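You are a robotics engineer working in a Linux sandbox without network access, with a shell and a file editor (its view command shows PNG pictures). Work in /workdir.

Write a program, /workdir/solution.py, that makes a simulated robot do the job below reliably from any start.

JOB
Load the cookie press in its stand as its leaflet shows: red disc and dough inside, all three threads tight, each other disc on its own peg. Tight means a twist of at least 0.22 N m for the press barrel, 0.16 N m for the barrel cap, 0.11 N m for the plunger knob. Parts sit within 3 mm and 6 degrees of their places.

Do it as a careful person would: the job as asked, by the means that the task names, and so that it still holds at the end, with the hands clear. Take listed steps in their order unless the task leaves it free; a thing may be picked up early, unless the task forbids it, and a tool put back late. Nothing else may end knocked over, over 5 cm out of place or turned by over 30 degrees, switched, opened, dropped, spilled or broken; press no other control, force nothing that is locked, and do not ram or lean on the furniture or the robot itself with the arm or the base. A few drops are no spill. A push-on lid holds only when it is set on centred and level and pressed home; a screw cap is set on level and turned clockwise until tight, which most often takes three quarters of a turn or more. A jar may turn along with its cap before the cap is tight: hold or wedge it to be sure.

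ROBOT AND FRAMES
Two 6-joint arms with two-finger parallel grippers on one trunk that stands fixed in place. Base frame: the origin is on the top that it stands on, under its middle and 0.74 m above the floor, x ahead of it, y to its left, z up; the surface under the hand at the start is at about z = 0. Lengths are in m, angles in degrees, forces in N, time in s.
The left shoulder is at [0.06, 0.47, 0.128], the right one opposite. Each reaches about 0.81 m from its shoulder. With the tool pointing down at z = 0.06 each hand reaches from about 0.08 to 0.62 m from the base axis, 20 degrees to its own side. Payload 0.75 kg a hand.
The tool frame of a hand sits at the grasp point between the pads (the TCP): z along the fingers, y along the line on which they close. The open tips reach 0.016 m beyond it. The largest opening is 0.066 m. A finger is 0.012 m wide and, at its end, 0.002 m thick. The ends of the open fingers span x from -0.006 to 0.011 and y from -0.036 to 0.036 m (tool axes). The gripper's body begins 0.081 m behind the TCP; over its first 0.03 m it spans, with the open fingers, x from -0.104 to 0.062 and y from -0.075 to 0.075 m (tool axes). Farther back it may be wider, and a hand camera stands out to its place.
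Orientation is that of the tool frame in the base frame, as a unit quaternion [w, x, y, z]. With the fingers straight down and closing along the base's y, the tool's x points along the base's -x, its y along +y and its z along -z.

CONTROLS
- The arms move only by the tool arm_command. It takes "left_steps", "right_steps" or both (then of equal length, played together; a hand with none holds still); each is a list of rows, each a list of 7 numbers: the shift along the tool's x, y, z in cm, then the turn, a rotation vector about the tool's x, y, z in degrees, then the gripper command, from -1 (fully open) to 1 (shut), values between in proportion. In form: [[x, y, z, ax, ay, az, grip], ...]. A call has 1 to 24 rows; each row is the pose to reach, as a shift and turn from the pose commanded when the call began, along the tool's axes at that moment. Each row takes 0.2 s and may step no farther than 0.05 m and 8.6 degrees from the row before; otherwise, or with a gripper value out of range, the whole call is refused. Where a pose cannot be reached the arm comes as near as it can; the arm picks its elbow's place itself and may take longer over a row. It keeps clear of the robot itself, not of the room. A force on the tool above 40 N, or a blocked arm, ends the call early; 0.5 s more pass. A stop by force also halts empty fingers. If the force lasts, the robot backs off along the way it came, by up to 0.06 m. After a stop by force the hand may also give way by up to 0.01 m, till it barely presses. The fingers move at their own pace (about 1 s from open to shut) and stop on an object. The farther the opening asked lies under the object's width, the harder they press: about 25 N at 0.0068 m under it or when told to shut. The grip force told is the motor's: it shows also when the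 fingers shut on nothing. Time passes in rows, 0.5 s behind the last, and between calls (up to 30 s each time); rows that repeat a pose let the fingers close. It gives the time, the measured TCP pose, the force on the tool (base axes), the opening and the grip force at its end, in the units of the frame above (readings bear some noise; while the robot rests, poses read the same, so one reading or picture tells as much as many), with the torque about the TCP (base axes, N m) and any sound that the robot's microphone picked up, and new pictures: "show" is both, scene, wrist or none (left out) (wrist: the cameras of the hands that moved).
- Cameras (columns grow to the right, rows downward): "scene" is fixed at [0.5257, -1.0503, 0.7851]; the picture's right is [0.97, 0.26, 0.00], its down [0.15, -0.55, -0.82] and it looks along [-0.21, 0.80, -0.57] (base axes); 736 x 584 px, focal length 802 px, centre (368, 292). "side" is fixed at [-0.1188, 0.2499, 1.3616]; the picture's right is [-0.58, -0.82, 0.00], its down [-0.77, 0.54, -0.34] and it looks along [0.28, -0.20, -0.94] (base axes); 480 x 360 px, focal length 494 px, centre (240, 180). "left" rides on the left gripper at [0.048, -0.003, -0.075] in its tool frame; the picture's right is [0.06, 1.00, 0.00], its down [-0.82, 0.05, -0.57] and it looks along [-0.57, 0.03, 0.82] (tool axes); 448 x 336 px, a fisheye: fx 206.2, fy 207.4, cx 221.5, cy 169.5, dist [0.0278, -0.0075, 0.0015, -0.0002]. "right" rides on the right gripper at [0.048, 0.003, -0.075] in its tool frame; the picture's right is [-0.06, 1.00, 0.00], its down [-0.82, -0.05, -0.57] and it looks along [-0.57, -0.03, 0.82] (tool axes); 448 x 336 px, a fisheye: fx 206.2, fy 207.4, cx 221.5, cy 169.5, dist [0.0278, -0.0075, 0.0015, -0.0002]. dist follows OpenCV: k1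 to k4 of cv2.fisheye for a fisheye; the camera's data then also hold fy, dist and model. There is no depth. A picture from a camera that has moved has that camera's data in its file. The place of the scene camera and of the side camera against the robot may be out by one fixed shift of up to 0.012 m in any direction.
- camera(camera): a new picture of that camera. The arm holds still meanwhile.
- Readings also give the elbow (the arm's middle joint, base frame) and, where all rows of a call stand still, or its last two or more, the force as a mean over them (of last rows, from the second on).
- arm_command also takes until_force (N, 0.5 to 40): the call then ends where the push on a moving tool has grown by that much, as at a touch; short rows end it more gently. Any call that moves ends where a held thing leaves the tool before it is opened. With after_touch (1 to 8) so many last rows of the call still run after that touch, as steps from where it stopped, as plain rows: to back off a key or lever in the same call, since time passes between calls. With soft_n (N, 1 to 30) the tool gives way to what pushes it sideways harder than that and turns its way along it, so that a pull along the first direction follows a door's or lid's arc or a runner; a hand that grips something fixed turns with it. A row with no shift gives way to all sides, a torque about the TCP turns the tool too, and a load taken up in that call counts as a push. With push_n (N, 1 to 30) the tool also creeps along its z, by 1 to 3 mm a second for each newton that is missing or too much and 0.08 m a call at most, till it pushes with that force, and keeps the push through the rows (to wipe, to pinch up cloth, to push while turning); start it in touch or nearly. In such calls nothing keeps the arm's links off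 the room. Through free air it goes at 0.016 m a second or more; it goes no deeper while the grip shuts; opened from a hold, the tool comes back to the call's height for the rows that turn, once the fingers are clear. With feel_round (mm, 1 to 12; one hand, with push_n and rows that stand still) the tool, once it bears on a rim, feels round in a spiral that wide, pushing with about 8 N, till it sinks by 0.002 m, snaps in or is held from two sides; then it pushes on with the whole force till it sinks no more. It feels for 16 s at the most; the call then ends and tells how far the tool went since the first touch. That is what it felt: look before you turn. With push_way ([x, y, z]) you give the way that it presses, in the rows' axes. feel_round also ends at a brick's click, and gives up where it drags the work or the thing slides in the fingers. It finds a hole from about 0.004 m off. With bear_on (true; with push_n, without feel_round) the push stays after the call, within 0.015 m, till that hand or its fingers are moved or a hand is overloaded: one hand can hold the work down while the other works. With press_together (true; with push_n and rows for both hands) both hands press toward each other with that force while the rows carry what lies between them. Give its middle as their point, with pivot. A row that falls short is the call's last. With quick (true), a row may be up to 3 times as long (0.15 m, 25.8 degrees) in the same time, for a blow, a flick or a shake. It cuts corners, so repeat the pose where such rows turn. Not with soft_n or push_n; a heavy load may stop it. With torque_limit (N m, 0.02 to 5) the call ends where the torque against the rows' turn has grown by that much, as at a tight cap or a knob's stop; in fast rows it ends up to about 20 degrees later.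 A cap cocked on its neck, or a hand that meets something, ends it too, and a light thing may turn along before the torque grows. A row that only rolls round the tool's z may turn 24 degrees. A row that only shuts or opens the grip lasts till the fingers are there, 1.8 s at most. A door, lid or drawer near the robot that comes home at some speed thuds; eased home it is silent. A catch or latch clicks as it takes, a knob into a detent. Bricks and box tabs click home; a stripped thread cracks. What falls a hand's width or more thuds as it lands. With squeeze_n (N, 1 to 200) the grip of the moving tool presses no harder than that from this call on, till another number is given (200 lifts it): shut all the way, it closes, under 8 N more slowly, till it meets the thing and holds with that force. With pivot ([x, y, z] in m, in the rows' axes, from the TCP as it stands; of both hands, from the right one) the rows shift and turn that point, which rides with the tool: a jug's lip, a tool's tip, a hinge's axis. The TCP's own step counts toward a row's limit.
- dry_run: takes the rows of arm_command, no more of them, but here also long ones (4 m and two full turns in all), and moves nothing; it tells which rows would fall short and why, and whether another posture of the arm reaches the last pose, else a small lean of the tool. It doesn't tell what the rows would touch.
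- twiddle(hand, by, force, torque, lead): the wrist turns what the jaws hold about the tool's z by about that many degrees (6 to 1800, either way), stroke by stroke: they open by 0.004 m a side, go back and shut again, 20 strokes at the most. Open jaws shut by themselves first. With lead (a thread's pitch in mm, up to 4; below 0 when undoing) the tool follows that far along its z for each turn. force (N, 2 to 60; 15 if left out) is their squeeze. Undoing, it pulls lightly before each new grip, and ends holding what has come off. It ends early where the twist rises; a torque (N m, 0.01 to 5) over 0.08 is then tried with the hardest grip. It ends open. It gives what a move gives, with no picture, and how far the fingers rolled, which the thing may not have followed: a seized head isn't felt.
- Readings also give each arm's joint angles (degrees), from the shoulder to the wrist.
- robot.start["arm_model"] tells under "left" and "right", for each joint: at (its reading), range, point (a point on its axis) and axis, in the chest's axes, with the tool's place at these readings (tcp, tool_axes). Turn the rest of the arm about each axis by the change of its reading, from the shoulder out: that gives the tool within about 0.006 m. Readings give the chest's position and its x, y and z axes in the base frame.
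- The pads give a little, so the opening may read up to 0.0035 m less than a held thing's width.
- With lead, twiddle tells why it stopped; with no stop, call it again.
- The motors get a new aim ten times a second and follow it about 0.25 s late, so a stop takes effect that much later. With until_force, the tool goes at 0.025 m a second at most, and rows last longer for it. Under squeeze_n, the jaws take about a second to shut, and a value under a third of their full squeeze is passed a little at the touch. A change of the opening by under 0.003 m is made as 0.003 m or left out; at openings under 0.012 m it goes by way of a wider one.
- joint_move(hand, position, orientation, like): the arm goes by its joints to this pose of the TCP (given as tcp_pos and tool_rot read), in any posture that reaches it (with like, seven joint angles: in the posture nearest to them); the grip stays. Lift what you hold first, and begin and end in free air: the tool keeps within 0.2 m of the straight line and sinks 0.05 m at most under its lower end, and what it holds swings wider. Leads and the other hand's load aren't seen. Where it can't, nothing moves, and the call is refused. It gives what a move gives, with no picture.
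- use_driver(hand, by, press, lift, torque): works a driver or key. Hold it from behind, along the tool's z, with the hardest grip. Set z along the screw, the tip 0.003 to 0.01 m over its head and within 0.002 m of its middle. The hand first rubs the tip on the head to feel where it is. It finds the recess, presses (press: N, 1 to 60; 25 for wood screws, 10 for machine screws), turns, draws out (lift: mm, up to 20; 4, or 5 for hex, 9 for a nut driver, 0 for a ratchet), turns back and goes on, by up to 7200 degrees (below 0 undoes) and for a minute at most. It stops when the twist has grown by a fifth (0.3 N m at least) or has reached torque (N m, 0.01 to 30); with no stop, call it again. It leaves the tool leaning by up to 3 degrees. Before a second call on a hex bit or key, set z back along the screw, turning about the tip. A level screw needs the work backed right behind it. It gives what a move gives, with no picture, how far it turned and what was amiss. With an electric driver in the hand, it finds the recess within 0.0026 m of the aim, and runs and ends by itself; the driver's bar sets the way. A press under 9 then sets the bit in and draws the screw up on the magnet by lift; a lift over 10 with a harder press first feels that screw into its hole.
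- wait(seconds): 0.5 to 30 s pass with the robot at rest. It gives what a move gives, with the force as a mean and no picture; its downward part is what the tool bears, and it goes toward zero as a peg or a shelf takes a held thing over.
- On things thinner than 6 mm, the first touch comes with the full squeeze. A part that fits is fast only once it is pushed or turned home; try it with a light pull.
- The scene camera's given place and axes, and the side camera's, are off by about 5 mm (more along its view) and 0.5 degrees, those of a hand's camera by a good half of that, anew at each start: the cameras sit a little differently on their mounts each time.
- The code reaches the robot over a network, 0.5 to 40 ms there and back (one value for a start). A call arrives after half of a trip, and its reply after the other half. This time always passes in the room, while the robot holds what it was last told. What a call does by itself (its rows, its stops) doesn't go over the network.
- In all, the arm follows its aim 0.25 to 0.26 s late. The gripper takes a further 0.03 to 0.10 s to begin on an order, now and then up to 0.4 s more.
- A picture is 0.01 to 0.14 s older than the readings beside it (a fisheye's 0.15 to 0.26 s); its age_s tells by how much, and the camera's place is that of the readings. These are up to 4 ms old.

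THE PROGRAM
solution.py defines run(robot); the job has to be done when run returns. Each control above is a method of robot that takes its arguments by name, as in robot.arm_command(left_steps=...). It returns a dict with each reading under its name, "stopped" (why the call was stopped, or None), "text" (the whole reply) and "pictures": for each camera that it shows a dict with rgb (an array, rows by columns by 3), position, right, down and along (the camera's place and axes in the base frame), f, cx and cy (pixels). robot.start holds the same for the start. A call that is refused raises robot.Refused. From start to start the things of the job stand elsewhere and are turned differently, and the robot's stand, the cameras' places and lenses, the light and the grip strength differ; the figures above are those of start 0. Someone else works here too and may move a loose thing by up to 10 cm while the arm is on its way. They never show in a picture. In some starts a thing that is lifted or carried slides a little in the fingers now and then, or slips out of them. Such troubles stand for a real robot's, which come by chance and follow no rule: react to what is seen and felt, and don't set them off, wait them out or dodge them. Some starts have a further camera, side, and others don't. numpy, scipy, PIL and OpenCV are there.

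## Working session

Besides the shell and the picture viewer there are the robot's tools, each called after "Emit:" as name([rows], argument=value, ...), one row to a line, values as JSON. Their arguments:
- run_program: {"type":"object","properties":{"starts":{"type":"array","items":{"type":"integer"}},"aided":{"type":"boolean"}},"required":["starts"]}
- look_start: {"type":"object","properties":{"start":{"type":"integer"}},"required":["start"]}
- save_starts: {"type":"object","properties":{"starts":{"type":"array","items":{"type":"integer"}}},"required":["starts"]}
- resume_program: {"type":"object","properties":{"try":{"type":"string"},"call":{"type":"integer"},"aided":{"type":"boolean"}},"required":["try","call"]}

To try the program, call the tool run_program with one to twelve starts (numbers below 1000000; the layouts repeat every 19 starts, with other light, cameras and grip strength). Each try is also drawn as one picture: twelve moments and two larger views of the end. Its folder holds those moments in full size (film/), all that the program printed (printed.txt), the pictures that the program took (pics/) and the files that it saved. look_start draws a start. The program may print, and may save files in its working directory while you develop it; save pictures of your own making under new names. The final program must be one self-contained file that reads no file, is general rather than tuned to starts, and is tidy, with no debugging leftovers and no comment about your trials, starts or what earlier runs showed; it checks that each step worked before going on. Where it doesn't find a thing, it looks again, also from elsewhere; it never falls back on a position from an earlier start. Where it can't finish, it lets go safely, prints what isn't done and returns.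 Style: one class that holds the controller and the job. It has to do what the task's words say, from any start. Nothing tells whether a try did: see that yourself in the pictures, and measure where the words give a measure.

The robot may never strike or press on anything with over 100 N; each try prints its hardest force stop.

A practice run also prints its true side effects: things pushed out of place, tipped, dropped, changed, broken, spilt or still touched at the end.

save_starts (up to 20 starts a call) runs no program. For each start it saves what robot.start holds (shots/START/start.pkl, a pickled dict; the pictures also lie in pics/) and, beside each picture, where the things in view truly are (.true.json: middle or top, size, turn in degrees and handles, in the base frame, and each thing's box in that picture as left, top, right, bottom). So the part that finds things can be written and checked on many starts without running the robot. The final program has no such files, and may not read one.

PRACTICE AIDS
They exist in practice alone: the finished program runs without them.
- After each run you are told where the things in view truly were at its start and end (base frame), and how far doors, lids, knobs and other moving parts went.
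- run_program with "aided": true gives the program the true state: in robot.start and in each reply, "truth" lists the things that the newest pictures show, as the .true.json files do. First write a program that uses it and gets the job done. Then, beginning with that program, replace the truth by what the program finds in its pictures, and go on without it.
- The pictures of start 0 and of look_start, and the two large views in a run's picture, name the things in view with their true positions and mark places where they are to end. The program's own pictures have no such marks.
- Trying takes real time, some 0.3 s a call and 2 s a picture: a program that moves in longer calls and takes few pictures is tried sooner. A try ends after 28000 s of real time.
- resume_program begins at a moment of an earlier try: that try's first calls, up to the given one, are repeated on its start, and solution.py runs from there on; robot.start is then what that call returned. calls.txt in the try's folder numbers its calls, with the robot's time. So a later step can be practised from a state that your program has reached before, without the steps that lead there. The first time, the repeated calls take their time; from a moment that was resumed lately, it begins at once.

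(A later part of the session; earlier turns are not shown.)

```bash
cd /workdir && cat src/e_hands.py src/e_hands2.py
```

```text
    # ------------------------------------------------------------ choosing grasps

    def stance(self, arm, frame, grasp, rise, ignore, gap=OPENING):
        """The best tool pose for holding a part at `frame`, with a free way up by `rise`, and its cost.

        On the drainer, fingers that close along its rails would land on them.
        """
        rails = self.rails * (abs(frame[2, 3] - DRAINER_TOP) < 0.003)
        best = SimpleNamespace(cost=np.inf)
        for spin in np.arange(0, 360, 15) * DEG:
            tool = frame @ on_table(0, 0, spin) @ inverse(grasp)
            path = [self.solve(arm, shifted(tool, z * UP)) for z in (0, rise / 2, rise)]
            if abs(tool[2, 1]) > 0.2 or any(q is None for q in path):
                continue
            q = np.array(path)
            cost = (0.8 * np.abs(q[:, 3]).max() + 0.25 * np.abs(q[:, 5]).max() + 6 * max(abs(rails @ tool[:2, 1]) - 0.55, 0)
                    + 6 * max(25 * DEG - np.abs(q[:, 4]).min(), 0) + 2 * max(30 * DEG - q[:, 2].min(), 0))
            if cost < best.cost and np.ptp(q, axis=0).max() < 50 * DEG:
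                room = self.clearance(arm, path, ignore, gap, landing=True).min()
                cost += 150 * max(0.015 - room, 0) if room > 0.001 else np.inf
                if cost < best.cost:
                    best = SimpleNamespace(cost=cost, tool=tool, spin=spin, q=path[0], room=room)
        return best

    def home(self, name, z):
        """A part's upright pose over its place, with its foot at the height `z`."""
        receiver = PARTS[name].receiver
        if receiver == "stand":
            return self.stand @ on_table(*PEGS.get(name, (WELL_X, 0)), z=z)
        return on_table(*self.places[receiver][:2, 3], z=z + self.stand[2, 3])

    @staticmethod
    def clear_height(name):
        """The height at which a part's foot is well clear of all that it goes into or over."""
        return PARTS["knob" if name == "cap" else name].rim + 0.025

    def home_stance(self, arm, name, grasp, ignore=()):
        part = PARTS[name]
        rise = self.clear_height(name) - part.release
        beneath = [name] if name in PEGS else [name, *self.placed]
        return self.stance(arm, self.home(name, part.release), grasp, rise, [*beneath, *ignore], part.opening)

    def choose_grasp(self, name, frame, homeward=True):
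        """The arm and grasp that best take a part from `frame` and, if `homeward`, bring it to its place."""
        part = PARTS[name]
        leans = {"barrel": (75, 65, -75), "knob": (30, 20, 40)}.get(name, (0, 15, 30, 45, -20, 58))
        frames = [frame, frame @ END_FOR_END] if name == "barrel" and not self.barrel_end_known else [frame]
        ignore = [name, "arm", *self.placed] if self.on_stand(frame) else [name, "arm"]
        best = SimpleNamespace(cost=np.inf)
        for arm, (rank, lean), frame in product(self.arms, enumerate(leans), frames):
            grasp = grasp_frame(part.grip, lean * DEG)
            pick = self.stance(arm, frame, grasp, self.headroom(name, frame) + 0.035, ignore)
            cost = 0.4 * rank + pick.cost
            if cost < best.cost and homeward:
                cost += self.home_stance(arm, name, grasp, ["arm"]).cost
            if cost < best.cost:
                best = SimpleNamespace(cost=cost, arm=arm, grasp=grasp, frame=frame, tool=pick.tool)
        return best

    @staticmethod
    def on_tray(frame):
        return bool(0.002 < frame[2, 3] < 0.016)

    def on_stand(self, frame):
        return (np.abs(apply(inverse(self.stand), frame[:3, 3])[:2]) < STAND_HALF).all()

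    @staticmethod
    def headroom(name, frame):
        """How far over its grasp the fingertips are clear of a part."""
        part = PARTS[name]
        return (part.radius if tilt(frame) > 45 * DEG else part.height - part.grip) + 0.012

    # ------------------------------------------------------------ taking and putting

    def close_in(self, arm, name, tool, heights, doubt=LOOSE):
        """Come down toward a grasp, following the part by eye. Returns the tool's pose for the grasp, or None."""
        for height in heights:
            for _ in range(4):
                self.settle(arm, shifted(tool, height * UP), 0.0015)
                seen = self.sight(self.look(arm), name, doubt)
                if seen is None:
                    return None
                corrected = seen @ inverse(self.places[name]) @ tool
                moved, tool, self.places[name] = length((corrected - tool)[:3, 3]), corrected, seen
                if moved < 0.004:
                    break
        return tool

    def take(self, name):
        """Pick a part up, if possible in a grasp that can bring it to its place. Returns the arm."""
        for _ in range(5):
            plan = self.choose_grasp(name, self.places[name])
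            if np.isinf(plan.cost):
                plan = self.choose_grasp(name, self.places[name], homeward=False)
            if np.isinf(plan.cost):
                raise Trouble(f"no hand can get at the {name} part")
            arm, self.places[name] = plan.arm, plan.frame
            low = self.headroom(name, plan.frame)
            self.park(self.other(arm))
            self.set_fingers(arm, OPENING)
            self.travel(arm, self.solve(arm, shifted(plan.tool, (low + 0.035) * UP)))
            tool = self.close_in(arm, name, plan.tool, (low + 0.035, low))
            if tool is not None and self.grasp(arm, name, tool, low):
                return arm
            self.search(arm, name)
        raise Trouble(f"the {name} part could not be picked up")

    def grasp(self, arm, name, tool, low):
        """Go down round a part, shut the fingers and lift; False if they don't hold it."""
        part = PARTS[name]
        self.settle(arm, shifted(tool, low * UP))
        if self.sink(arm, tool) < 0.004:
            self.set_fingers(arm, 0, DOUGH_SQUEEZE if name == "dough" else 200)
            if abs(arm.gap - part.width + 0.001) < 0.004:
                arm.held, arm.grasp = name, inverse(self.tool(arm)) @ self.places[name]
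                arm.grasp[1, 3] -= apply(arm.grasp, part.grip * UP)[1]
                self.trays += [self.places[name][:3, 3]] * self.on_tray(self.places[name])
            else:
                self.set_fingers(arm, OPENING)
        self.glide(arm, shifted(tool, (low + 0.035) * UP), 0.01, free=False)
        return arm.held is not None

    def release(self, arm):
        name, arm.held = arm.held, None
        self.set_fingers(arm, PARTS[name].opening)
        self.lift(arm, self.headroom(name, self.places[name]) + (0.045 if name == "cap" else 0.015))

    def free_spots(self, name):
        """Points of the table with room for a part, the nearest to the well first."""
        spots = table_grid(0.03, 0, np.array([[0.1, -0.3], [0.52, 0.4]])).reshape(-1, 3)
        rooms = [length(np.maximum(np.abs(apply(inverse(self.stand), spots)[:, :2]) - STAND_HALF, 0)),
                 -apply(inverse(self.leaflet), spots)[:, 0], length(spots) - 0.06]
        rooms += [length((spots - arm.shoulder)[:, :2]) - 0.12 for arm in self.arms]
        trays = self.trays + [frame[:3, 3] for frame in self.places.values() if self.on_tray(frame)]
        rooms += [length((spots - tray)[:, :2]) - 0.06 for tray in trays]
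        rooms += [length((spots - middle(other, frame))[:, :2]) - self.extent(other)
                  for other, frame in self.places.items() if other != name]
        spots = spots[np.min(rooms, axis=0) > self.extent(name) + 0.025]
        return spots[np.argsort(length(spots - self.home("ring", 0)[:3, 3]))]

    @staticmethod
    def extent(name):
        part = PARTS[name]
        return np.hypot(part.radius, part.height / 2) if name == "barrel" else part.radius

    def set_down(self, arm):
        """Put the held part on a free spot of the table from which a hand can bring it to its place."""
        name, arm.held = arm.held, None
        rest, yaws = (resting_poses(name)[0][0], np.arange(0, 360, 45) * DEG) if name == "barrel" else (pose(), (0,))
        rise, best, tool = self.headroom(name, rest) + 0.035, np.inf, None
        for rank, spot in enumerate(self.free_spots(name)[::2]):
            for yaw in yaws:
                frame = on_table(*spot[:2], yaw) @ rest
                stance = self.stance(arm, frame, arm.grasp, rise, [name, "arm"])
                if stance.cost < best and (cost := stance.cost + min(self.choose_grasp(name, frame).cost, 50)) < best:
                    best, tool = cost, stance.tool
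            if best < 2 + 0.3 * rank:
                break
        arm.held = name
        if tool is None:
            raise Trouble(f"there is no room to put the {name} part down")
        self.travel(arm, self.solve(arm, shifted(tool, rise * UP)))
        self.settle(arm, shifted(tool, 0.01 * UP), 0.003)
        self.sink(arm, shifted(tool, -0.001 * UP), 0.003)
        self.release(arm)
        self.places[name] = tool @ arm.grasp

    def lift(self, arm, rise):
        q = self.joints(arm)
        path = self.straight(arm, q, shifted(self.tool(arm), rise * UP), 0.01)
        self.follow(arm, path or [self.raised(arm, q, z) for z in np.linspace(0, rise, 6)[1:]], free=False)

    def carrying(self, arm, frame, yaw):
        """The tool's pose that has the held part upright at `frame`, with the hand's heading `yaw`."""
        tool = pose(frame[:3, 3]) @ inverse(arm.grasp)
        return about(frame[:3, 3], (yaw + np.pi / 2 - heading(tool[:3, 1])) * UP) @ tool

    def ease(self, arm, tool, depth):
        """Enter a close fit edge first: dip one edge past the rim, slide till it bears, and come upright.

        `tool` has the held part upright with its foot at the rim.
        """
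        part, foot = PARTS[arm.held], apply(tool, arm.grasp[:3, 3])
        outward = -1 if arm.held == "cap" else 1
        dip = min(depth, 0.006)
        keys = np.array([(8 * DEG, -0.003, 0.004), (8 * DEG, -0.003, -0.7 * dip), (8 * DEG, 0.0015, -dip),
                         (0, 0.0015, -dip), (0, 0.0005, -depth)])
        keys = np.vstack([keys[:1]] + [np.linspace(a, b, 5)[1:] for a, b in zip(keys, keys[1:])])
        options = []
        for way in np.cross(tool[:3, 1], UP) * [[1], [-1]]:
            poses = [shifted(about(foot + part.radius * way, angle * np.cross(UP, way)) @ tool, outward * slide * way + z * UP)
                     for angle, slide, z in keys]
            path = [self.solve(arm, each, self.joints(arm), bend=0.5 * LEAST_BEND) for each in poses]
            if all(q is not None for q in path):
                room = self.clearance(arm, path[8:9], [arm.held, *self.placed], landing=True)[0]
                options.append((min(room, 0.02) + 0.01 * path[0][2], poses[0], path))
        if not options:
            return self.glide(arm, shifted(tool, -depth * UP), 0.002, free=False)
        _, first, path = max(options, key=lambda option: option[0])
        self.settle(arm, first, 0.001, point=arm.grasp[:3, 3])
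        return self.follow(arm, path[1:], free=False)

    def enter(self, arm, yaw, offset, rim, floor, eased):
        """Lower the held part from over `rim` toward `floor`. Returns the height at which its foot then shows."""
        name = arm.held
        self.settle(arm, self.carrying(arm, self.home(name, rim + 0.012), yaw), 0.004)
        self.sight_held(arm)
        if self.stand_has_moved(arm):
            return np.inf
        if name == "knob":
            self.sight_rod(arm)
        tool = shifted(self.carrying(arm, self.home(name, rim), yaw), offset)
        if eased:
            self.ease(arm, tool, rim - floor)
        else:
            self.settle(arm, shifted(tool, 0.005 * UP), point=arm.grasp[:3, 3])
        self.sink(arm, shifted(tool, (floor - rim) * UP), 0.002)
        self.sight_held(arm)
        return self.places[name][2, 3] - self.stand[2, 3]

    def barrel_has_caught(self, arm):
        """Only one end of the barrel is caught by the ring's thread; the other hand's camera sees how deep it is."""
        watcher = self.other(arm)
        view = self.view_stand(watcher, np.array([WELL_X, 0, 0.06]), (30, 15, 45, 0))
        self.park(watcher)
        past = hide(view, apply(shifted(self.places["barrel"], 0.012 * UP), hull_points("barrel")))
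        if length(self.sight_placed(past, "ring") - self.places["barrel"][:2, 3]) > 0.008:
            raise Trouble("the barrel is not in the ring")
        seats = PARTS["barrel"].seat, THREADS["barrel"].seat
        fits = [fit([view], part_shape("barrel"), self.home("barrel", z), (4e-4, 4e-4, 0.004, 0.03, 0.03, 1e-4), (2.5, 2.5)) for z in seats]
        return max(fits, key=lambda each: each.support).pose[2, 3] - self.stand[2, 3] > np.mean(seats)

    def knob_has_caught(self, arm):
        """Raised and moved from side to side, a knob that has caught its thread takes the rod along."""
        tool, rod = self.tool(arm), []
        for aside in (0, 0.004, -0.004, 0):
            self.glide(arm, shifted(tool, 0.016 * UP + aside * tool[:3, 1]), 0.004, free=False)
            if aside:
                self.look(arm)
                rod.append(self.sight_rod(arm))
        caught = length(rod[0] - rod[1]) > 0.0012
        if caught:
            self.places["plunger"][:3, 3] = np.mean(rod, axis=0)
            self.sink(arm, tool, 0.004)
        return caught

    def insert(self, arm):
        """Bring the held part to its place and let it go."""
        name, yaw = arm.held, None
        part = PARTS[name]
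        floor = THREADS[name].seat - 0.003 if name == "barrel" else max(part.release - 0.001, part.rim - 0.012)
        step = 0.0012 if name == "knob" else 0.0015
        for ahead, aside in ((0, 0), (0, 0), (1, 0), (-1, 0), (0, 1), (0, -1), (2, 0), (-2, 0), (1, 1), (-1, -1), (1, -1), (-1, 1)):
            if yaw is None:
                self.sight_held(arm)
                yaw = self.aim_at_home(arm)
                above = self.carrying(arm, self.home(name, self.clear_height(name)), yaw)
                self.travel(arm, self.solve(arm, above, bend=0.5 * LEAST_BEND))
            offset = turn_z(yaw) @ (ahead, aside, 0) * step
            foot = self.enter(arm, yaw, offset, ROD_ENTRY, ROD_ENTRY - 0.016, False) if name == "cap" else 0
            if foot < ROD_ENTRY - 0.012:
                foot = self.enter(arm, yaw, offset, part.rim, floor, name in ("ring", "barrel", "plunger", "cap"))
            if foot < max(part.release + 0.0035, (part.rim + floor) / 2) and (name != "knob" or self.knob_has_caught(arm)):
                break
            self.lift(arm, self.clear_height(name) - self.places[name][2, 3])
            if np.isinf(foot) or name != "knob":
                yaw = None
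        else:
            raise Trouble(f"the {name} part does not go into its place")
        if name == "barrel" and not self.barrel_has_caught(arm):
            self.lift(arm, 0.04)
            arm.grasp, self.barrel_end_known = arm.grasp @ END_FOR_END, True
            raise Trouble("the barrel's thread did not catch, so its other end goes down")
        self.sink(arm, shifted(self.tool(arm), min(self.home(name, part.release)[2, 3] - self.places[name][2, 3], 0) * UP))
        self.release(arm)

    def aim_at_home(self, arm):
        """Measure what is to receive the held part, and return the heading that the hand is to have there."""
        name = arm.held
        part = PARTS[name]
        stance = self.home_stance(arm, name, arm.grasp)
        if not np.isinf(stance.cost):
            point = np.array([*PEGS.get(name, (WELL_X, 0)), min(part.rim, 0.12)])
            view = self.view_stand(arm, point, (0, 15, 30, 45), heading(stance.tool[:3, 1]) - np.pi / 2)
            if name == "knob":
                self.places["plunger"][:2, 3] = self.sight_placed(view, "cap")
                self.sight_rod(arm)
            elif part.receiver != "stand":
                self.sight_placed(view, part.receiver)
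            stance = self.home_stance(arm, name, arm.grasp)
        if np.isinf(stance.cost):
            raise Trouble(f"the {arm.name} hand cannot bring the {name} part to its place")
        return heading(stance.tool[:3, 1]) - np.pi / 2
```

```bash
cd /workdir && cat src/f_screw.py src/g_job.py src/z_run.py; cat x2.py; cat e5.py; cat devbase.py; cat t50.py
```

```text
    # ------------------------------------------------------------ screwing

    def sweeps(self, arm, name):
        """For a hand that turns a part: each lean with its postures in clockwise order, None where there is none."""
        frame = pose(self.places[name][:3, 3])
        for lean in np.array([0, 12, 22, 35]) * DEG:
            grasp = grasp_frame(THREADS[name].grip, lean, TURNING_PAD)
            spins = self.bearing(arm, frame[:3, 3]) + np.arange(160, -161, -10) * DEG
            tools = [frame @ on_table(0, 0, spin) @ inverse(grasp) for spin in spins]
            postures = [self.solve(arm, tool) if self.solve(arm, shifted(tool, 0.035 * UP)) is not None else None for tool in tools]
            postures = [q if q is not None and abs(q[4]) > 20 * DEG
                        and self.clearance(arm, [q], ["arm", *self.placed], OPENING)[0] > 0.01 else None for q in postures]
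            yield lean, postures

    def holds(self, arm, name):
        """The ways in which a hand can come in from the side and hold a thread's base."""
        thread = THREADS[name]
        frame = on_table(*self.places[name][:2, 3])
        for lean, aside in product(thread.leans, np.arange(-75, 76, 15) * DEG):
            yaw = self.bearing(arm, frame[:3, 3]) + aside
            tool = frame @ on_table(0, 0, yaw + np.pi * (lean < 0)) @ inverse(grasp_frame(thread.height, lean * DEG))
            back = turn_z(yaw) @ (-0.06, 0, 0.01)
            path = [self.solve(arm, shifted(tool, share * back)) for share in (0, 0.5, 1)]
            if all(q is not None for q in path) and np.ptp(path, axis=0).max() < 45 * DEG:
                room = self.clearance(arm, path, ["arm", thread.base, "red", "dough"], PARTS[thread.base].opening, True).min()
                cost = 0.5 * abs(path[0][3]) + 6 * max(20 * DEG - abs(path[0][4]), 0) + 150 * max(0.012 - room, 0)
                if room > 0.001:
                    yield SimpleNamespace(arm=arm, tool=tool, back=back, q=path[0], cost=cost)

    def choose_screwing(self, name):
        """The holding hand's way in, and the turning hand's first posture and stroke beside it."""
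        best = SimpleNamespace(cost=np.inf)
        for arm in self.arms:
            holds = list(self.holds(self.other(arm), name))
            for lean, postures in self.sweeps(arm, name):
                spheres = [None if q is None else self.spheres(arm, q, OPENING) for q in postures]
                for hold in holds:
                    others = self.spheres(hold.arm, hold.q, PARTS[THREADS[name].base].opening)
                    first = None
                    for k, own in enumerate(spheres):
                        if own is None or (length(own[:, None, :3] - others[:, :3]) - own[:, 3:] - others[:, 3]).min() < 0.01:
                            first = None
                        elif first is None or np.abs(postures[k] - postures[k - 1]).max() > 25 * DEG:
                            first = k
                        elif k - first > 4 and (cost := hold.cost + 4 * lean + 25 / (k - first)) < best.cost:
                            best = SimpleNamespace(cost=cost, arm=arm, hold=hold, q=postures[first], stroke=(k - first) * 10 * DEG)
        if np.isinf(best.cost):
            raise Trouble(f"the hands cannot get at the {name} part together")
        return best

    def wind_up(self, arm, name, path):
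        """Turn on step by step till the wrist feels the twist that is wanted.

        A stop on torque is of no use here: the hand runs past it and comes back, which loosens the thread.
        """
        twists = [0, 0]
        for q in path:
            self.follow(arm, [q], free=False)
            twists.append(self.reply[arm.name + "_wrist_torque"][2])
            if np.mean(twists[-3:]) > THREADS[name].torque:
                return True
        return False

    def stroke(self, arm, holder, name, tool, angle, winding):
        """Grip a part and turn it clockwise, briskly or `winding` it up. Returns whether the twist ended that.

        The plunger's thin rod slips in the holding hand before the knob is tight, so the knob is
        wound up with a growing push: then the dough holds the plunger's head as well.
        """
        thread = THREADS[name]
        pitch = (PARTS[name].seat - thread.seat) / thread.turns / (2 * np.pi)
        if self.sink(arm, tool) > 0.004:
            raise Trouble(f"the fingers do not get round the {name} part")
        self.set_fingers(arm, 0)
        before = self.tool(arm)
        self.press(arm, 0.002)
        self.set_fingers(holder, 0)
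        for hand, part in ((arm, name), (holder, thread.base)):
            if abs(hand.gap - PARTS[part].width + 0.001) > 0.004:
                raise Trouble(f"the {hand.name} hand does not hold the {part} part")
        axis, path = apply(before, (0, 0, TURNING_PAD[2])), [self.joints(arm)]
        for turned in np.linspace(0, angle, 2 + int(angle / ((4 if winding else 7) * DEG)))[1:]:
            push = np.interp(turned / DEG, (0, 30, 100), (0, 0.01, 0.023)) if winding and name == "knob" else 0
            goal = shifted(about(axis, -turned * UP) @ before, -(0.002 + pitch * turned + push) * UP)
            q = self.solve(arm, goal, path[-1], bend=0.5 * LEAST_BEND)
            if q is None or np.abs(q - path[-1]).max() > 25 * DEG:
                break
            path.append(q)
        if winding:
            ended = self.wind_up(arm, name, path[1:])
        else:
            ended = "torque" in (self.follow(arm, path[1:], free=False, torque_limit=thread.torque) or "")
        turned = (heading(before[:3, 1]) - heading(self.tool(arm)[:3, 1]) + 10 * DEG) % (2 * np.pi) - 10 * DEG
        self.turns[name] += turned / (2 * np.pi)
        self.set_fingers(holder, PARTS[thread.base].opening)
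        self.set_fingers(arm, OPENING)
        return ended

    def screw(self, name):
        """Bring one hand in to hold a thread's base while the other turns the part tight."""
        thread, mark = THREADS[name], "barrel" if name == "barrel" else "cap"
        plan = self.choose_screwing(name)
        arm, holder = plan.arm, plan.hold.arm
        self.park(arm)
        self.set_fingers(arm, OPENING)
        self.set_fingers(holder, PARTS[thread.base].opening)
        planned = self.places[name][:3, 3].copy()
        view = self.view_stand(holder, np.array([WELL_X, 0, thread.height]), (30, 15, 45, 0))
        shift = np.r_[self.sight_placed(view, mark) - planned[:2], 0]
        if length(shift) > 0.008:
            raise Trouble(f"the {mark} part has moved")
        hold = shifted(plan.hold.tool, shift)
        self.travel(holder, self.solve(holder, shifted(hold, plan.hold.back)))
        try:
            for share in (0.7, 0):
                self.settle(holder, shifted(hold, share * plan.hold.back), back=0.2 * plan.hold.back)
            self.turn_tight(arm, holder, name, mark, plan.q, inverse(self.forward(arm, plan.q)) @ pose(planned), plan.stroke)
        finally:
            self.set_fingers(holder, PARTS[thread.base].opening)
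            self.set_fingers(arm, OPENING)
            self.lift(arm, 0.03)
            self.glide(holder, shifted(hold, plan.hold.back), 0.01, free=False)
        self.places[name] = self.home(name, thread.seat)
        self.tight.append(name)

    def turn_tight(self, arm, holder, name, mark, q, grasp, angle):
        """Run a part down its thread stroke by stroke, and wind it up when it is near its seat."""
        thread, part = THREADS[name], PARTS[name]
        low = part.height - thread.grip + 0.012
        self.travel(arm, self.solve(arm, shifted(pose(self.places[name][:3, 3]) @ inverse(grasp), (low + 0.012) * UP), q))
        stopped = False
        for _ in range(4 + int(max(thread.turns - self.turns[name], 0) * 2 * np.pi / angle + 1)):
            left = (thread.turns - self.turns[name]) * 2 * np.pi
            axis = self.sight_placed(self.without(self.look(arm), [name] if name != mark else []), mark)
            foot = np.interp(self.turns[name], (0, thread.turns), (part.seat, thread.seat))
            self.places[name] = on_table(*axis, z=self.stand[2, 3] + foot)
            tool = self.places[name] @ inverse(grasp)
            self.settle(arm, shifted(tool, low * UP), 0.0007 if name == "cap" else 0.0012)
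            winding = stopped or left < 30 * DEG
            stopped = self.stroke(arm, holder, name, tool, min(angle, 100 * DEG if winding else left - 12 * DEG), winding)
            self.lift(arm, low + 0.012 - self.miss(arm, tool)[2])
            if winding and stopped:
                return
            self.swing(arm, self.solve(arm, shifted(tool, (low + 0.012) * UP), q))
        raise Trouble(f"the {name} part does not come tight")

    # ------------------------------------------------------------ the job

    def put(self, name):
        """Take a part, bring it to its place and see that it sits there."""
        if name in self.lost or name not in self.places:
            arm = min(self.arms, key=lambda each: length(self.tool(each)[:3, 3] - self.places.get(name, self.stand)[:3, 3]))
            last = self.places.get(name)
            if last is not None and self.on_stand(last):
                if self.is_seated(arm, name):
                    return self.placed.append(name)
                self.places[name] = last
            self.search(arm, name)
        arm = self.take(name)
        self.insert(arm)
        if not self.is_seated(arm, name):
            if np.allclose(self.places[name], self.home(name, PARTS[name].seat)):
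                self.lose(name)
            raise Trouble(f"the {name} part does not sit in its place")
        self.placed.append(name)

    def recover(self):
        """Free both hands."""
        for arm in self.arms:
            if arm.held:
                self.set_down(arm)
            self.set_fingers(arm, OPENING)

    def attempt(self, step, *arguments):
        """Do a step, and after trouble free the hands and begin it again."""
        for attempts_left in range(7, -1, -1):
            try:
                self.recover()
                return step(*arguments)
            except (Trouble, self.robot.Refused) as trouble:
                if not attempts_left:
                    raise
                print(f"Trying again: {trouble}.")

    def load_press(self):
        self.attempt(self.calibrate)
        self.attempt(self.survey)
        for name in PARTS:
            self.attempt(self.put, name)
            if name in THREADS:
                self.attempt(self.screw, name)

    def work(self):
        """Do the job; whatever comes of it, end with empty hands that are out of the way."""
        try:
            self.load_press()
        except (Trouble, self.robot.Refused) as trouble:
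            print(f"Giving up: {trouble}.")
        for step, *arguments in ((self.recover,), *((self.park, arm) for arm in self.arms)):
            with suppress(Trouble, self.robot.Refused):
                step(*arguments)
        undone = [f"place the {name} part" for name in PARTS if name not in self.placed]
        undone += [f"tighten the {name} part" for name in THREADS if name not in self.tight]
        print(f"Not done: {', '.join(undone)}." if undone else "The cookie press is loaded.")


def run(robot):
    CookiePressLoader(robot).work()

_fit=fit; FITLOG=[]
def fit(views,shape,frame,doubt,*a,**k):
    r=_fit(views,shape,frame,doubt,*a,**k); FITLOG.append(r); return r
def lastfits(n=2): return ' '.join(f'{r.share:.2f}/{r.visible:.0f}' for r in FITLOG[-n:])
class Job(Dev):
    def rel(s,name):
        t,st=s.true(name),s.true('stand')
        if not t or not st: return None
        F=on_table(*st['centre'][:2],st['yaw']*DEG); p=apply(inverse(F),t['centre'])[:2]-PEGS.get(name,(WELL_X,0))
        return f"{name} {(p*1000).round(1)} z{t['foot_top_z'][0]*1000:.0f} t{t['tilt']} y{t['yaw']:.0f}"
    def report(s,*names):
        s.robot.camera(camera='scene'); print('  TRUTH',' | '.join(str(s.rel(n)) for n in names or s.placed))
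    def err(s,name,F):
        t,st=s.true(name),s.true('stand')
        if not t or F is None: return None
        return ((middle(name,F)-t['centre'])*1000).round(1)
    def sight(s,view,name,doubt):
        r=super().sight(view,name,doubt); s.views[-1]['tag']=name; s.views[-1]['seen']=r
        print(f'   [{s.robot.n}] sight',name,lastfits(),'err',s.err(name,r),'tilt',None if r is None else round(tilt(r)/DEG,1)); return r
    def sight_held(s,arm):
        g=arm.grasp; r=super().sight_held(arm); n=arm.held; s.views[-1]['tag']='held'; s.views[-1]['seen']=s.places[n]; t=s.true(n)
        print(f'   [{s.robot.n}] held',n,lastfits(),'change',((apply(arm.grasp,PARTS[n].grip*UP)-apply(g,PARTS[n].grip*UP))*1000).round(1),round(length(arm.grasp[:3,2]-g[:3,2])/DEG,1),'err',s.err(n,s.places[n]),'foot',round(s.places[n][2,3]*1000,1),'tilt',round(tilt(s.places[n])/DEG,1),t and t['tilt'],'F',s.reply[arm.name+'_wrist_force']); return r
    def track_stand(s,view):
        r=super().track_stand(view); st=s.true('stand')
        print(f'   [{s.robot.n}] stand',r,lastfits(1),'err',((s.stand[:3,3]-[*st['centre'][:2],0])*1000).round(1),round(wrapped(heading(s.stand[:,0])-st['yaw']*DEG)/DEG,1)); return r
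    def choose_grasp(s,name,frame,homeward=True):
        p=super().choose_grasp(name,frame,homeward)
        if sys._getframe(1).f_code.co_name=='take': print(' plan',name,round(p.cost,2),*(() if np.isinf(p.cost) else (p.arm.name,'lean',round(np.arctan2(-p.grasp[0,2],-p.grasp[2,2])/DEG))))
        return p
    def choose_screwing(s,name):
        p=super().choose_screwing(name); print(' plan screw',name,round(p.cost,2),p.arm.name,'lean',round(180-tilt(s.forward(p.arm,p.q))/DEG),'stroke',round(p.stroke/DEG),'holder',(p.hold.q/DEG).round(),'lean',round(180-tilt(p.hold.tool)/DEG)); return p
    def stroke(s,arm,holder,name,tool,angle,winding):
        t=s.turns[name]; r=super().stroke(arm,holder,name,tool,angle,winding); x=s.robot.log[-3][3]; print(f'   [{s.robot.n}] stroke',round((s.turns[name]-t)*360),r,'wind',winding,'Fz',x[arm.name+'_wrist_force'][2],'Mz',x[arm.name+'_wrist_torque'][2],'gf',x[arm.name+'_gripper_force'],x[holder.name+'_gripper_force'],end=''); s.report(name,THREADS[name].base); return r
    def wind_up(s,arm,name,path):
        k=len(s.robot.log); r=super().wind_up(arm,name,path); L=[x[3] for x in s.robot.log[k:]]
        print('   wind',name,r,'M',[round(100*x[arm.name+'_wrist_torque'][2]) for x in L],'H',[round(-100*x[s.other(arm).name+'_wrist_torque'][2]) for x in L[-5:]],'F',[round(x[arm.name+'_wrist_force'][2]) for x in L[::3]]); return r
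    def survey(s,*a):
        r=super().survey(*a); print(' survey missing',r,' '.join(f'{n}:{length(s.err(n,F)):.0f}' for n,F in s.places.items() if s.true(n))); return r
    def put(c,n):
        super().put(n); c.report(); c.checkpoint(n)
    def screw(c,n):
        super().screw(n); c.report(); c.checkpoint(n+'_tight')
    def sight_rod(s,arm):
        b=s.places['plunger'][:3,3].copy(); r=super().sight_rod(arm); print(f'   [{s.robot.n}] rod',lastfits(1),((r-b)*1e3).round(1),'err',s.err('plunger',s.places['plunger'])); return r
    def stand_has_moved(s,arm):
        r=super().stand_has_moved(arm); print(f'   [{s.robot.n}] moved?',r,lastfits(1),((FITLOG[-1].pose-s.stand)[:3,3]*1e3).round(1)); return r
    def barrel_has_caught(s,arm):
        r=super().barrel_has_caught(arm); print(f'   [{s.robot.n}] caught?',r,lastfits(2),[round((f.pose[2,3]-s.stand[2,3])*1e3,1) for f in FITLOG[-2:]],s.rel('barrel')); return r
    def shows_seated(s,v,name):
        F=s.places[name]; r=super().shows_seated(v,name); x=''; s.views[-1]['tag']=name; s.views[-1]['seen']=s.places[name]
        if name in('red','dough'): x=[round(float(np.median(a)),2) for a in (tint(v,'red',s.home('red',.031),.019),tint(v,'red',s.home('red',.042),.03),tint(v,'wood',s.home('red',.091),.01))]
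        else: x=' '.join(f"{f.share:.2f}/{f.visible:.0f}{((f.pose-F)[:3,3]*1e3).round(1)}t{tilt(f.pose)/DEG:.1f}" for f in (max(FITLOG[-4:-2],key=lambda e:e.support),max(FITLOG[-2:],key=lambda e:e.support)))
        print(f'   [{s.robot.n}] seated?',name,r,x); return r
    def search_stand(s,arm):
        print(f'   [{s.robot.n}] search_stand'); super().search_stand(arm); print('   found',lastfits(2))
    def load_press(c):
        if not c.arms[1].calibrated: c.attempt(c.calibrate); c.checkpoint('cal')
        if not c.places: c.attempt(c.survey); c.checkpoint('survey')
        for n in PARTS:
            if n not in c.placed: c.attempt(c.put,n)
            if n in THREADS and n not in c.tight: c.attempt(c.screw,n)
def drive(c):
    t0=time.time(); out=sys.stdout; sys.stdout=open('log.txt','w',buffering=1)
    try: c.work(); c.report()
    except Exception: traceback.print_exc(file=sys.stdout,chain=False); c.checkpoint('fail')
    sys.stdout.close(); sys.stdout=out; c.dump(); L=open('log.txt').read().split('\n')
    print('\n'.join([l[:150] for l in L if l.startswith(('Trying','Giving','Not done','The cookie','REFUSED'))][:12]+[l[:400] for l in L[-2:-1]]))
    print('real',round(time.time()-t0),'calls',c.robot.n,'t',c.reply['t'])
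def run(robot):
    drive(Job(robot))
import pickle, time, traceback, copy, sys
np.set_printoptions(suppress=True, linewidth=200, precision=2)
class Spy:
    """logs calls"""
    def __init__(s, robot):
        s._r=robot; s.start=robot.start; s.Refused=robot.Refused; s.n=0; s.log=[]; s.truth={}
        for t in robot.start.get('truth') or []: s.truth[t['name']]=t
    def __getattr__(s, name):
        f=getattr(s._r,name)
        def g(**k):
            try: o=f(**k)
            except s.Refused as e:
                print('REFUSED',name,e,{a:np.round(b,3).tolist() for a,b in k.items() if a in('position','like')}); raise
            s.n+=1
            for t in o.get('truth') or []: s.truth[t['name']]=t
            s.log.append((s.n,name,k,{a:b for a,b in o.items() if a not in('pictures','truth')}))
            extra=[l for l in o['text'].split('\n') if not l.startswith(('t:','left_','right_','chest','taken')) and 'joints allow' not in l]
            if extra and name!='dry_run': print(f'   [{s.n} {name} t={o.get("t")}]',' | '.join(extra)[:400])
            return o
        return g
class Dev(CookiePressLoader):
    def __init__(s, robot):
        s.views=[]
        super().__init__(Spy(robot))
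    def look(s, arm, *a, **k):
        v=super().look(arm,*a,**k); v.n=s.robot.n; v.held=arm.held; v.grasp=arm.grasp; v.gap=arm.gap
        d=dict(vars(v)); d['arm']=arm.name; d['rgb']=np.clip(v.rgb,0,255).astype(np.uint8); d['free']=v.free.astype(np.uint8); d['truth']=dict(s.robot.truth); d['stand']=s.stand; d['places']=dict(s.places); d['t']=s.reply['t']
        s.views.append(d)
        return v
    def dump(s):
        import gzip
        with gzip.open('dev.pkl.gz','wb',compresslevel=1) as f: pickle.dump(dict(views=s.views,log=s.robot.log,start={k:v for k,v in s.robot.start.items() if k!='pictures'},arms=s.arms),f)
    def checkpoint(s,tag):
        d={k:v for k,v in vars(s).items() if k not in('robot','views')}
        for a in s.arms: a.view=None
        pickle.dump((d,s.robot.n,s.robot.truth),open(f'ck_{tag}.pkl','wb')); print(f'== checkpoint {tag} call {s.robot.n} t={s.reply["t"]}')
    @classmethod
    def restore(cls,robot,path):
        s=cls.__new__(cls); d,n,truth=pickle.load(open(path,'rb')); vars(s).update(d); s.robot=Spy(robot); s.robot.n=n; s.robot.truth=truth; s.views=[]
        return s
    NAMES=dict(stand='press stand',ring='nose ring',barrel='press barrel',dough='chilled dough log',plunger='press plunger',cap='barrel cap',knob='plunger knob',leaflet='press leaflet',red='red disc',blue='blue disc',green='green disc',yellow='yellow disc',saucer='white saucer',drainer='ribbed drainer')
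    def true(s,name): return s.robot.truth.get(s.NAMES[name])
    def true_frame(s,name):
        t=s.true(name)
        if t is None: return None
        R=turn_z(t['yaw']*DEG)@turn_y(t['tilt']*DEG) if t['tilt']>45 else turn_z(t['yaw']*DEG)
        return pose(np.array(t['centre'])-R[:,2]*PARTS[name].height/2,R)
    def cheat(s):
        for n in PARTS:
            f=s.true_frame(n)
            if f is not None: s.places[n]=f
        t=s.true('leaflet')
        if t: s.leaflet=on_table(t['centre'][0],t['centre'][1],(t['yaw']+90)*DEG)@on_table(-0.0965,0)
    def tell(s,*names,cam='scene'):
        s.robot.camera(camera=cam)
        for n in names:
            t=s.true(n); print('   truth',n,{k:v for k,v in t.items() if k not in('name','box','size')})
    def say(s,arm,tag=''):
        r=s.reply; T=s.tool(arm)
        print(f'{tag} [{s.robot.n}] t={r["t"]} tcp {(T[:3,3]*1000).round(1)} z-axis {(T[:2,2]/DEG).round(1)} F {r[arm.name+"_wrist_force"]} M {r[arm.name+"_wrist_torque"]} gap {arm.gap*1000:.1f} gf {r[arm.name+"_gripper_force"]} stop {r["stopped"]}')
from lib2 import *
H,S=pickle.load(open('/tmp/red2.pkl','rb')); ims=[]
for v in H:
    tr,td,ts=(v.truth[NAMES[n]] for n in('ring','red','stand'))
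    D=getattr(v,'seen',v.places['red'])
    w=hide(v,apply(D,hull_points('red'))); F=on_table(*v.places['ring'][:2,3],z=v.stand[2,3]+.022)
    st=fit([hide(w,apply(F,hull_points('ring')))],stand_shape,on_table(*v.stand[:2,3],heading(v.stand[:,0])),(0.01,0.01,0.001,0.003,0.003,0.05))
    F[2,3]=st.pose[2,3]+.022
    r=max((fit([w],part_shape('ring'),F,SEATED,re) for re in((5,2.5,2.5),(14,8,4,2.5,2.5))),key=lambda e:e.support)
    print(v.id,'stand z',round(v.stand[2,3]*1e3,1),round(st.pose[2,3]*1e3,1),'rel err',((r.pose[:2,3]-tr['centre'][:2]-middle('red',D)[:2]+td['centre'][:2])*1e3).round(1),'disc z err',round((middle('red',D)[2]-td['centre'][2])*1e3,1))
def hole_offset(view,ring):
    x,y=kernel_grid(0.001,0.019); grid=np.stack([x,y,np.full(x.shape,.006)],-1); eye=apply(inverse(ring),view.pose[:3,3])
    shown=(np.hypot(x,y)<.019)&(length((grid+(eye-grid)*.014/(eye[2]-.006))[...,:2])<.025)
    px=project(view,apply(ring,grid)); t=sample(channel(view,'red'),px)/(sample(channel(view,'light'),px)+10)
    red=np.median(t[shown]); hole=shown&(t<.35*red)
    return red,hole.sum(),(grid[hole].mean(0)[:2]*1e3).round(1),(grid[hole].mean(0)[:2]@eye[:2]/length(eye[:2])*1e3).round(1),round(np.arctan2(length(eye[:2]),eye[2])/DEG)
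for v in S:
    st=fit([hide(v,apply(v.places['ring'],hull_points('ring')))],stand_shape,on_table(*v.stand[:2,3],heading(v.stand[:,0])),(0.01,0.01,0.001,0.003,0.003,0.05)).pose
    F=on_table(*st[:2,3],heading(st[:,0]),st[2,3])@on_table(WELL_X,0,z=.022); F=on_table(*F[:2,3],z=F[2,3])
    u,c=(max((fit([v],part_shape('ring'),F,d,re) for re in((5,2.5,2.5),(14,8,4,2.5,2.5))),key=lambda e:e.support) for d in(UPRIGHT,COCKED))
    print(v.id,*(f"{f.share:.2f}/{f.visible:.0f} {((f.pose-F)[:3,3]*1e3).round(1)} t{tilt(f.pose)/DEG:.1f}" for f in(u,c)),hole_offset(v,F),hole_offset(v,u.pose)[2:])
```

```bash
cd /workdir && cat e7b.py e11.py; cat ed.py; cat lib2.py; cat t22.py | head -40; cat t51.py
```

```text
def setup(robot):
    c=Job.restore(robot,'/workdir/runs/055_start6/ck_knob.pkl'); c.robot.n=961; L,R=c.arms
    L.aim=R.aim=None; c.note(robot.start)
    R.aim=np.array([61.65651248850291, 15.969054936149837, 65.87541177689367, 1.0112464158531695, 99.41049468430629, -157.8347326102152])*DEG*R.sign
    L.grip=1-2*.04/OPENING; R.grip=-1.0
    c.places['knob']=c.home('knob',.170)
    return c,L,R
def yaws(c):
    c.robot.camera(camera='scene'); k,p=c.true('knob')['yaw'],c.true('plunger')['yaw']; return f'rel {(p-k)%360:.0f} p {p:.0f}'
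def grip_knob(c,R,q0):
    axis=c.sight_placed(c.without(c.look(R),['knob']),'cap'); c.places['knob']=on_table(*axis,z=c.stand[2,3]+.170)
    tool=c.places['knob']@on_table(0,0,q0)@inverse(grasp_frame(.021,0,TURNING_PAD))
    c.settle(R,shifted(tool,.022*UP),.0012); c.sink(R,tool); c.set_fingers(R,0); return tool
def roll(c,R,step,rows,**k):
    aims=[R.aim+np.r_[0,0,0,0,0,step*(i+1)*DEG*c.way] for i in range(rows)]
    origin=inverse(c.forward(R,R.aim)); steps=[as_nudge(origin@c.forward(R,q)) for q in aims]
    r=c.robot.arm_command(right_steps=[[0,0,0,0,0,step*(i+1),R.grip] for i in range(rows)],**k)
    R.aim=None if r['stopped'] else aims[-1]; c.note(r); return r
def steps(c,L,R,n,step):
    out=[]
    for i in range(n):
        r=roll(c,R,step,1); out.append((100*r['right_wrist_torque'][2],-100*r['left_wrist_torque'][2],(R.aim[5]-R.read[5])*c.way/DEG))
    o=np.array(out); print('    lag',o[:,2].round(1).tolist(),'M',o[3:,0].mean().round(1),'H',o[3:,1].mean().round(1),'gap',L.gap,R.gap)
def full(c):
    y=yaws(c); return y+' '+' '.join(f"{n} z{c.true(n)['foot_top_z'][0]*1e3:.0f} t{c.true(n)['tilt']} y{c.true(n)['yaw']:.0f}" for n in('knob','barrel'))
def push(c,A,shift,spin=0.):
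    T=shifted(c.forward(A,A.aim),shift)@pose((0,0,0),turn_z(spin*DEG)); q=c.solve(A,T,A.aim,bend=0)
    if q is None: print('no ik'); return
    c.send(A,[q,q])
def series(c,L,R,n,dR,dL,spin=3,every=4):
    out=[]
    for i in range(n):
        if dL is not None: push(c,L,dL)
        push(c,R,dR,spin); r=c.reply
        out.append((100*r['right_wrist_torque'][2],-100*r['left_wrist_torque'][2],(R.aim[5]-R.read[5])/DEG,L.gap*1e3,R.gap*1e3,*r['right_wrist_force'],*r['left_wrist_force']))
        if i%every==every-1:
            o=np.array(out[-every:]); m=o.mean(0)
            print(' ',o[:,2].round(1).tolist(),f'M {m[0]:.0f} H {m[1]:.0f} gaps {m[3]:.1f} {m[4]:.1f} FR',m[5:8].round(),'FL',m[8:].round(),full(c))
def regrip(c,R,q0,lift):
    c.set_fingers(R,OPENING); c.lift(R,.035); tool=grip_knob(c,R,q0); c.glide(R,shifted(tool,lift*UP),.005,free=False); return tool
def lower(c,R,tool):
    c.glide(R,shifted(tool,.002*UP),.005,free=False); c.set_fingers(R,OPENING); print('  down',full(c))
def trace(c,L,R,n,spin,dR=np.zeros(3)):
    out=[]
    for i in range(n):
        push(c,R,dR,spin); r=c.reply; lag=(R.aim[5]-R.read[5])/DEG
        c.robot.camera(camera='scene'); k,p=c.true('knob')['yaw'],c.true('plunger')['yaw']
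        out.append(f"{(p-k-30+180)%360-180:.0f}:{50*r['right_wrist_torque'][2]+7.5*(lag-.3*np.sign(spin)):.0f}/{-100*r['left_wrist_torque'][2]:.0f}")
    print('  ',' '.join(out),'Fz',r['right_wrist_force'][2],'gap',L.gap)
def run(robot):
    t0=time.time(); c,L,R=setup(robot); Z=np.zeros(3)
    try:
        T=c.tool(R); c.way=1.0
        q0=heading(T[:3,1])-np.pi/2-90*DEG; hold=c.tool(L); yaw=heading(hold[:3,1])-np.pi/2; print(yaws(c))
        c.settle(R,about(T[:3,3],-90*DEG*UP)@T,.003)
        tool=grip_knob(c,R,q0); c.glide(R,shifted(tool,.022*UP),.005,free=False); axis=c.places['knob'][:2,3]
        h=on_table(*axis,yaw)@inverse(grasp_frame(.162,88*DEG,np.array([.002,0,-.018])))
        c.set_fingers(L,.03); c.glide(L,h,.005,free=False); c.glide(L,h,.005,free=False); c.set_fingers(L,0); print(full(c),L.gap)
        print('back'); trace(c,L,R,14,-4); c.set_fingers(L,.03); c.set_fingers(L,0)
        print('forward'); trace(c,L,R,20,3)
        for speed in (8,20):
            c.set_fingers(L,.03); c.set_fingers(L,0); roll(c,R,speed,3); print('fast',speed,yaws(c))
        print('back'); trace(c,L,R,10,-4)
        c.set_fingers(L,.03); c.glide(L,hold,.005,free=False); c.sink(R,shifted(c.tool(R),-.023*UP)); c.glide(L,hold@pose((0,0,.005)),.005,free=False); c.set_fingers(L,0); print(full(c),L.gap)
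        print('tip forward'); trace(c,L,R,12,4)
        print('tip forward, push'); trace(c,L,R,16,3,-.001*UP)
        c.set_fingers(L,.03); c.set_fingers(R,OPENING); print('  down',full(c))
    except Exception: traceback.print_exc(file=sys.stdout,chain=False)
    c.dump(); print('real',time.time()-t0)
def edit(p,*pairs):
    p='/workdir/'+p; s=open(p).read()
    for a,b in pairs:
        if isinstance(a,tuple):
            i=s.index(a[0]); j=s.index(a[1],i) if a[1] else len(s); s=s[:i]+b+s[j:]
        else:
            assert a in s,(p,a); s=s.replace(a,b)
    open(p,'w').write(s)
import gzip,pickle,sys,glob,numpy as np,cv2
from core import *
np.set_printoptions(suppress=True, linewidth=200, precision=2)
def rundir(n): return glob.glob(f'runs/{int(n):03d}_*')[0]
def loadrun(n):
    d=pickle.load(gzip.open(rundir(n)+'/dev.pkl.gz'))
    V=[]
    for v in d['views']:
        v=SimpleNamespace(**v); v.rgb=v.rgb.astype(np.float32); v.free=v.free.astype(np.float32); V.append(v)
    d['views']=V; return d
def sheet(ims,cols,out='v/a.png'):
    h=max(i.shape[0] for i in ims);w=max(i.shape[1] for i in ims); W=np.zeros((h*((len(ims)+cols-1)//cols),w*cols,3),np.uint8)
    for k,im in enumerate(ims): W[k//cols*h:k//cols*h+im.shape[0],k%cols*w:k%cols*w+im.shape[1]]=np.clip(im,0,255)
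    cv2.imwrite(out,W[:,:,::-1])
def crop(v,P,half=60,scale=4,draw=None,label=None,gain=1):
    """zoomed crop round point P, upright; draw: list of (points,colour)"""
    c=project(v,np.array(P,float)); M=np.array([[-scale,0,scale*(c[0]+half)],[0,-scale,scale*(c[1]+half)]],float)
    im=cv2.warpAffine(np.clip(v.rgb*gain,0,255).astype(np.uint8),M,(int(2*half*scale),)*2,flags=cv2.INTER_CUBIC)
    for pts,col in draw or []:
        if len(pts):
            for p in project(v,np.array(pts))@M[:,:2].T+M[:,2]: cv2.circle(im,(int(p[0]*16),int(p[1]*16)),14,col,-1,cv2.LINE_AA,4)
    if label: cv2.putText(im,str(label),(3,14),0,.5,(255,255,0),1,cv2.LINE_AA)
    return im
def load(run,start):
    d=pickle.load(gzip.open(f'runs/{int(run):03d}_start{start}/dev.pkl.gz')); V=[]
    for v in d['views']:
        v=SimpleNamespace(**v); v.rgb=v.rgb.astype(np.float32); v.free=v.free.astype(np.float32); V.append(v)
    d['views']=V; return d
NAMES=dict(stand='press stand',ring='nose ring',barrel='press barrel',dough='chilled dough log',plunger='press plunger',cap='barrel cap',knob='plunger knob',leaflet='press leaflet',red='red disc',blue='blue disc',green='green disc',yellow='yellow disc',saucer='white saucer',drainer='ribbed drainer')
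from lib2 import *
from t6 import truth
import time
def make(i):
    T=truth(i); st=pickle.load(open(f'shots/{i}/start.pkl','rb'))
    c=CookiePressLoader(SimpleNamespace(start=st))
    t=T['press stand']; c.stand=on_table(*t['centre'][:2],t['yaw']*DEG)
    t=T.get('press leaflet',dict(centre=[.634,.02,0],yaw=-90)); c.leaflet=on_table(t['centre'][0],t['centre'][1],(t['yaw']+90)*DEG)@on_table(-0.0965,0)
    for n in PARTS:
        t=T.get(NAMES[n])
        if t is None: print('no',n); t=dict(centre=[.25,-.27,.016],yaw=0,tilt=0)
        R=turn_z(t['yaw']*DEG)@turn_y(t['tilt']*DEG) if t['tilt']>45 else turn_z(t['yaw']*DEG)
        c.places[n]=pose(np.array(t['centre'])-R[:,2]*PARTS[n].height/2,R)
    return c
if __name__=='__main__':
  for i in map(int,sys.argv[1:]) if sys.argv[1:] else range(19):
    c=make(i); out=[]; t0=time.time()
    for n in PARTS:
        ps=[c.choose_grasp(n,c.places[n])]
        if n=='barrel':
            c.barrel_end_known=True; ps=[c.choose_grasp(n,F) for F in (c.places[n],c.places[n]@END_FOR_END)]
        for p in ps: out.append(f'{n[:4]} '+('XXX' if np.isinf(p.cost) else f'{p.arm.name[0]}{np.arctan2(-p.grasp[0,2],-p.grasp[2,2])/DEG:.0f}:{p.cost:.1f}'))
        c.places[n]=c.home(n,PARTS[n].seat); c.placed.append(n)
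        if n in THREADS:
            try: p=c.choose_screwing(n); out.append(f'[{p.arm.name[0]}{180-tilt(c.forward(p.arm,p.q))/DEG:.0f} {p.stroke/DEG:.0f} h{180-tilt(p.hold.tool)/DEG:.0f} {p.cost:.1f}]')
            except Trouble as e: out.append('[XXX]')
            c.places[n]=c.home(n,THREADS[n].seat)
    print(i,' '.join(out),f'{time.time()-t0:.0f}s',flush=True)
from lib2 import *
for run,s in((55,8),(55,16),(55,6),(55,11),(54,7),(54,9),(54,8)):
    d=load(run,s); k=0; print('==',run,s,[((a.offsets/DEG).round(1),(a.mount*[1e3,1e3,1e3,57.3,57.3,57.3]).round(1)) for a in d['arms']] if s==8 else '')
    for v in d['views']:
        n=getattr(v,'tag',None)
        if n=='barrel' and v.held is None and tilt(v.places[n])>1:
            F=v.places[n]; t=v.truth[NAMES[n]]
            r=[max((fit([v],part_shape(n),F,dd,re) for re in((5,2.5,2.5),(14,8,4,2.5,2.5))),key=lambda e:e.support) for dd in(LOOSE,(.005,.005,.005,1e-4,1e-4,.1))]
            print(v.n,v.arm,t['centre'],t['yaw'],t['size'],t['foot_top_z'],'tool',v.tool[:3,3].round(3),*(f"{x.share:.2f} {((middle(n,x.pose)-t['centre'])*1e3).round(1)}" for x in r)); k+=1
            if k>2: break
```

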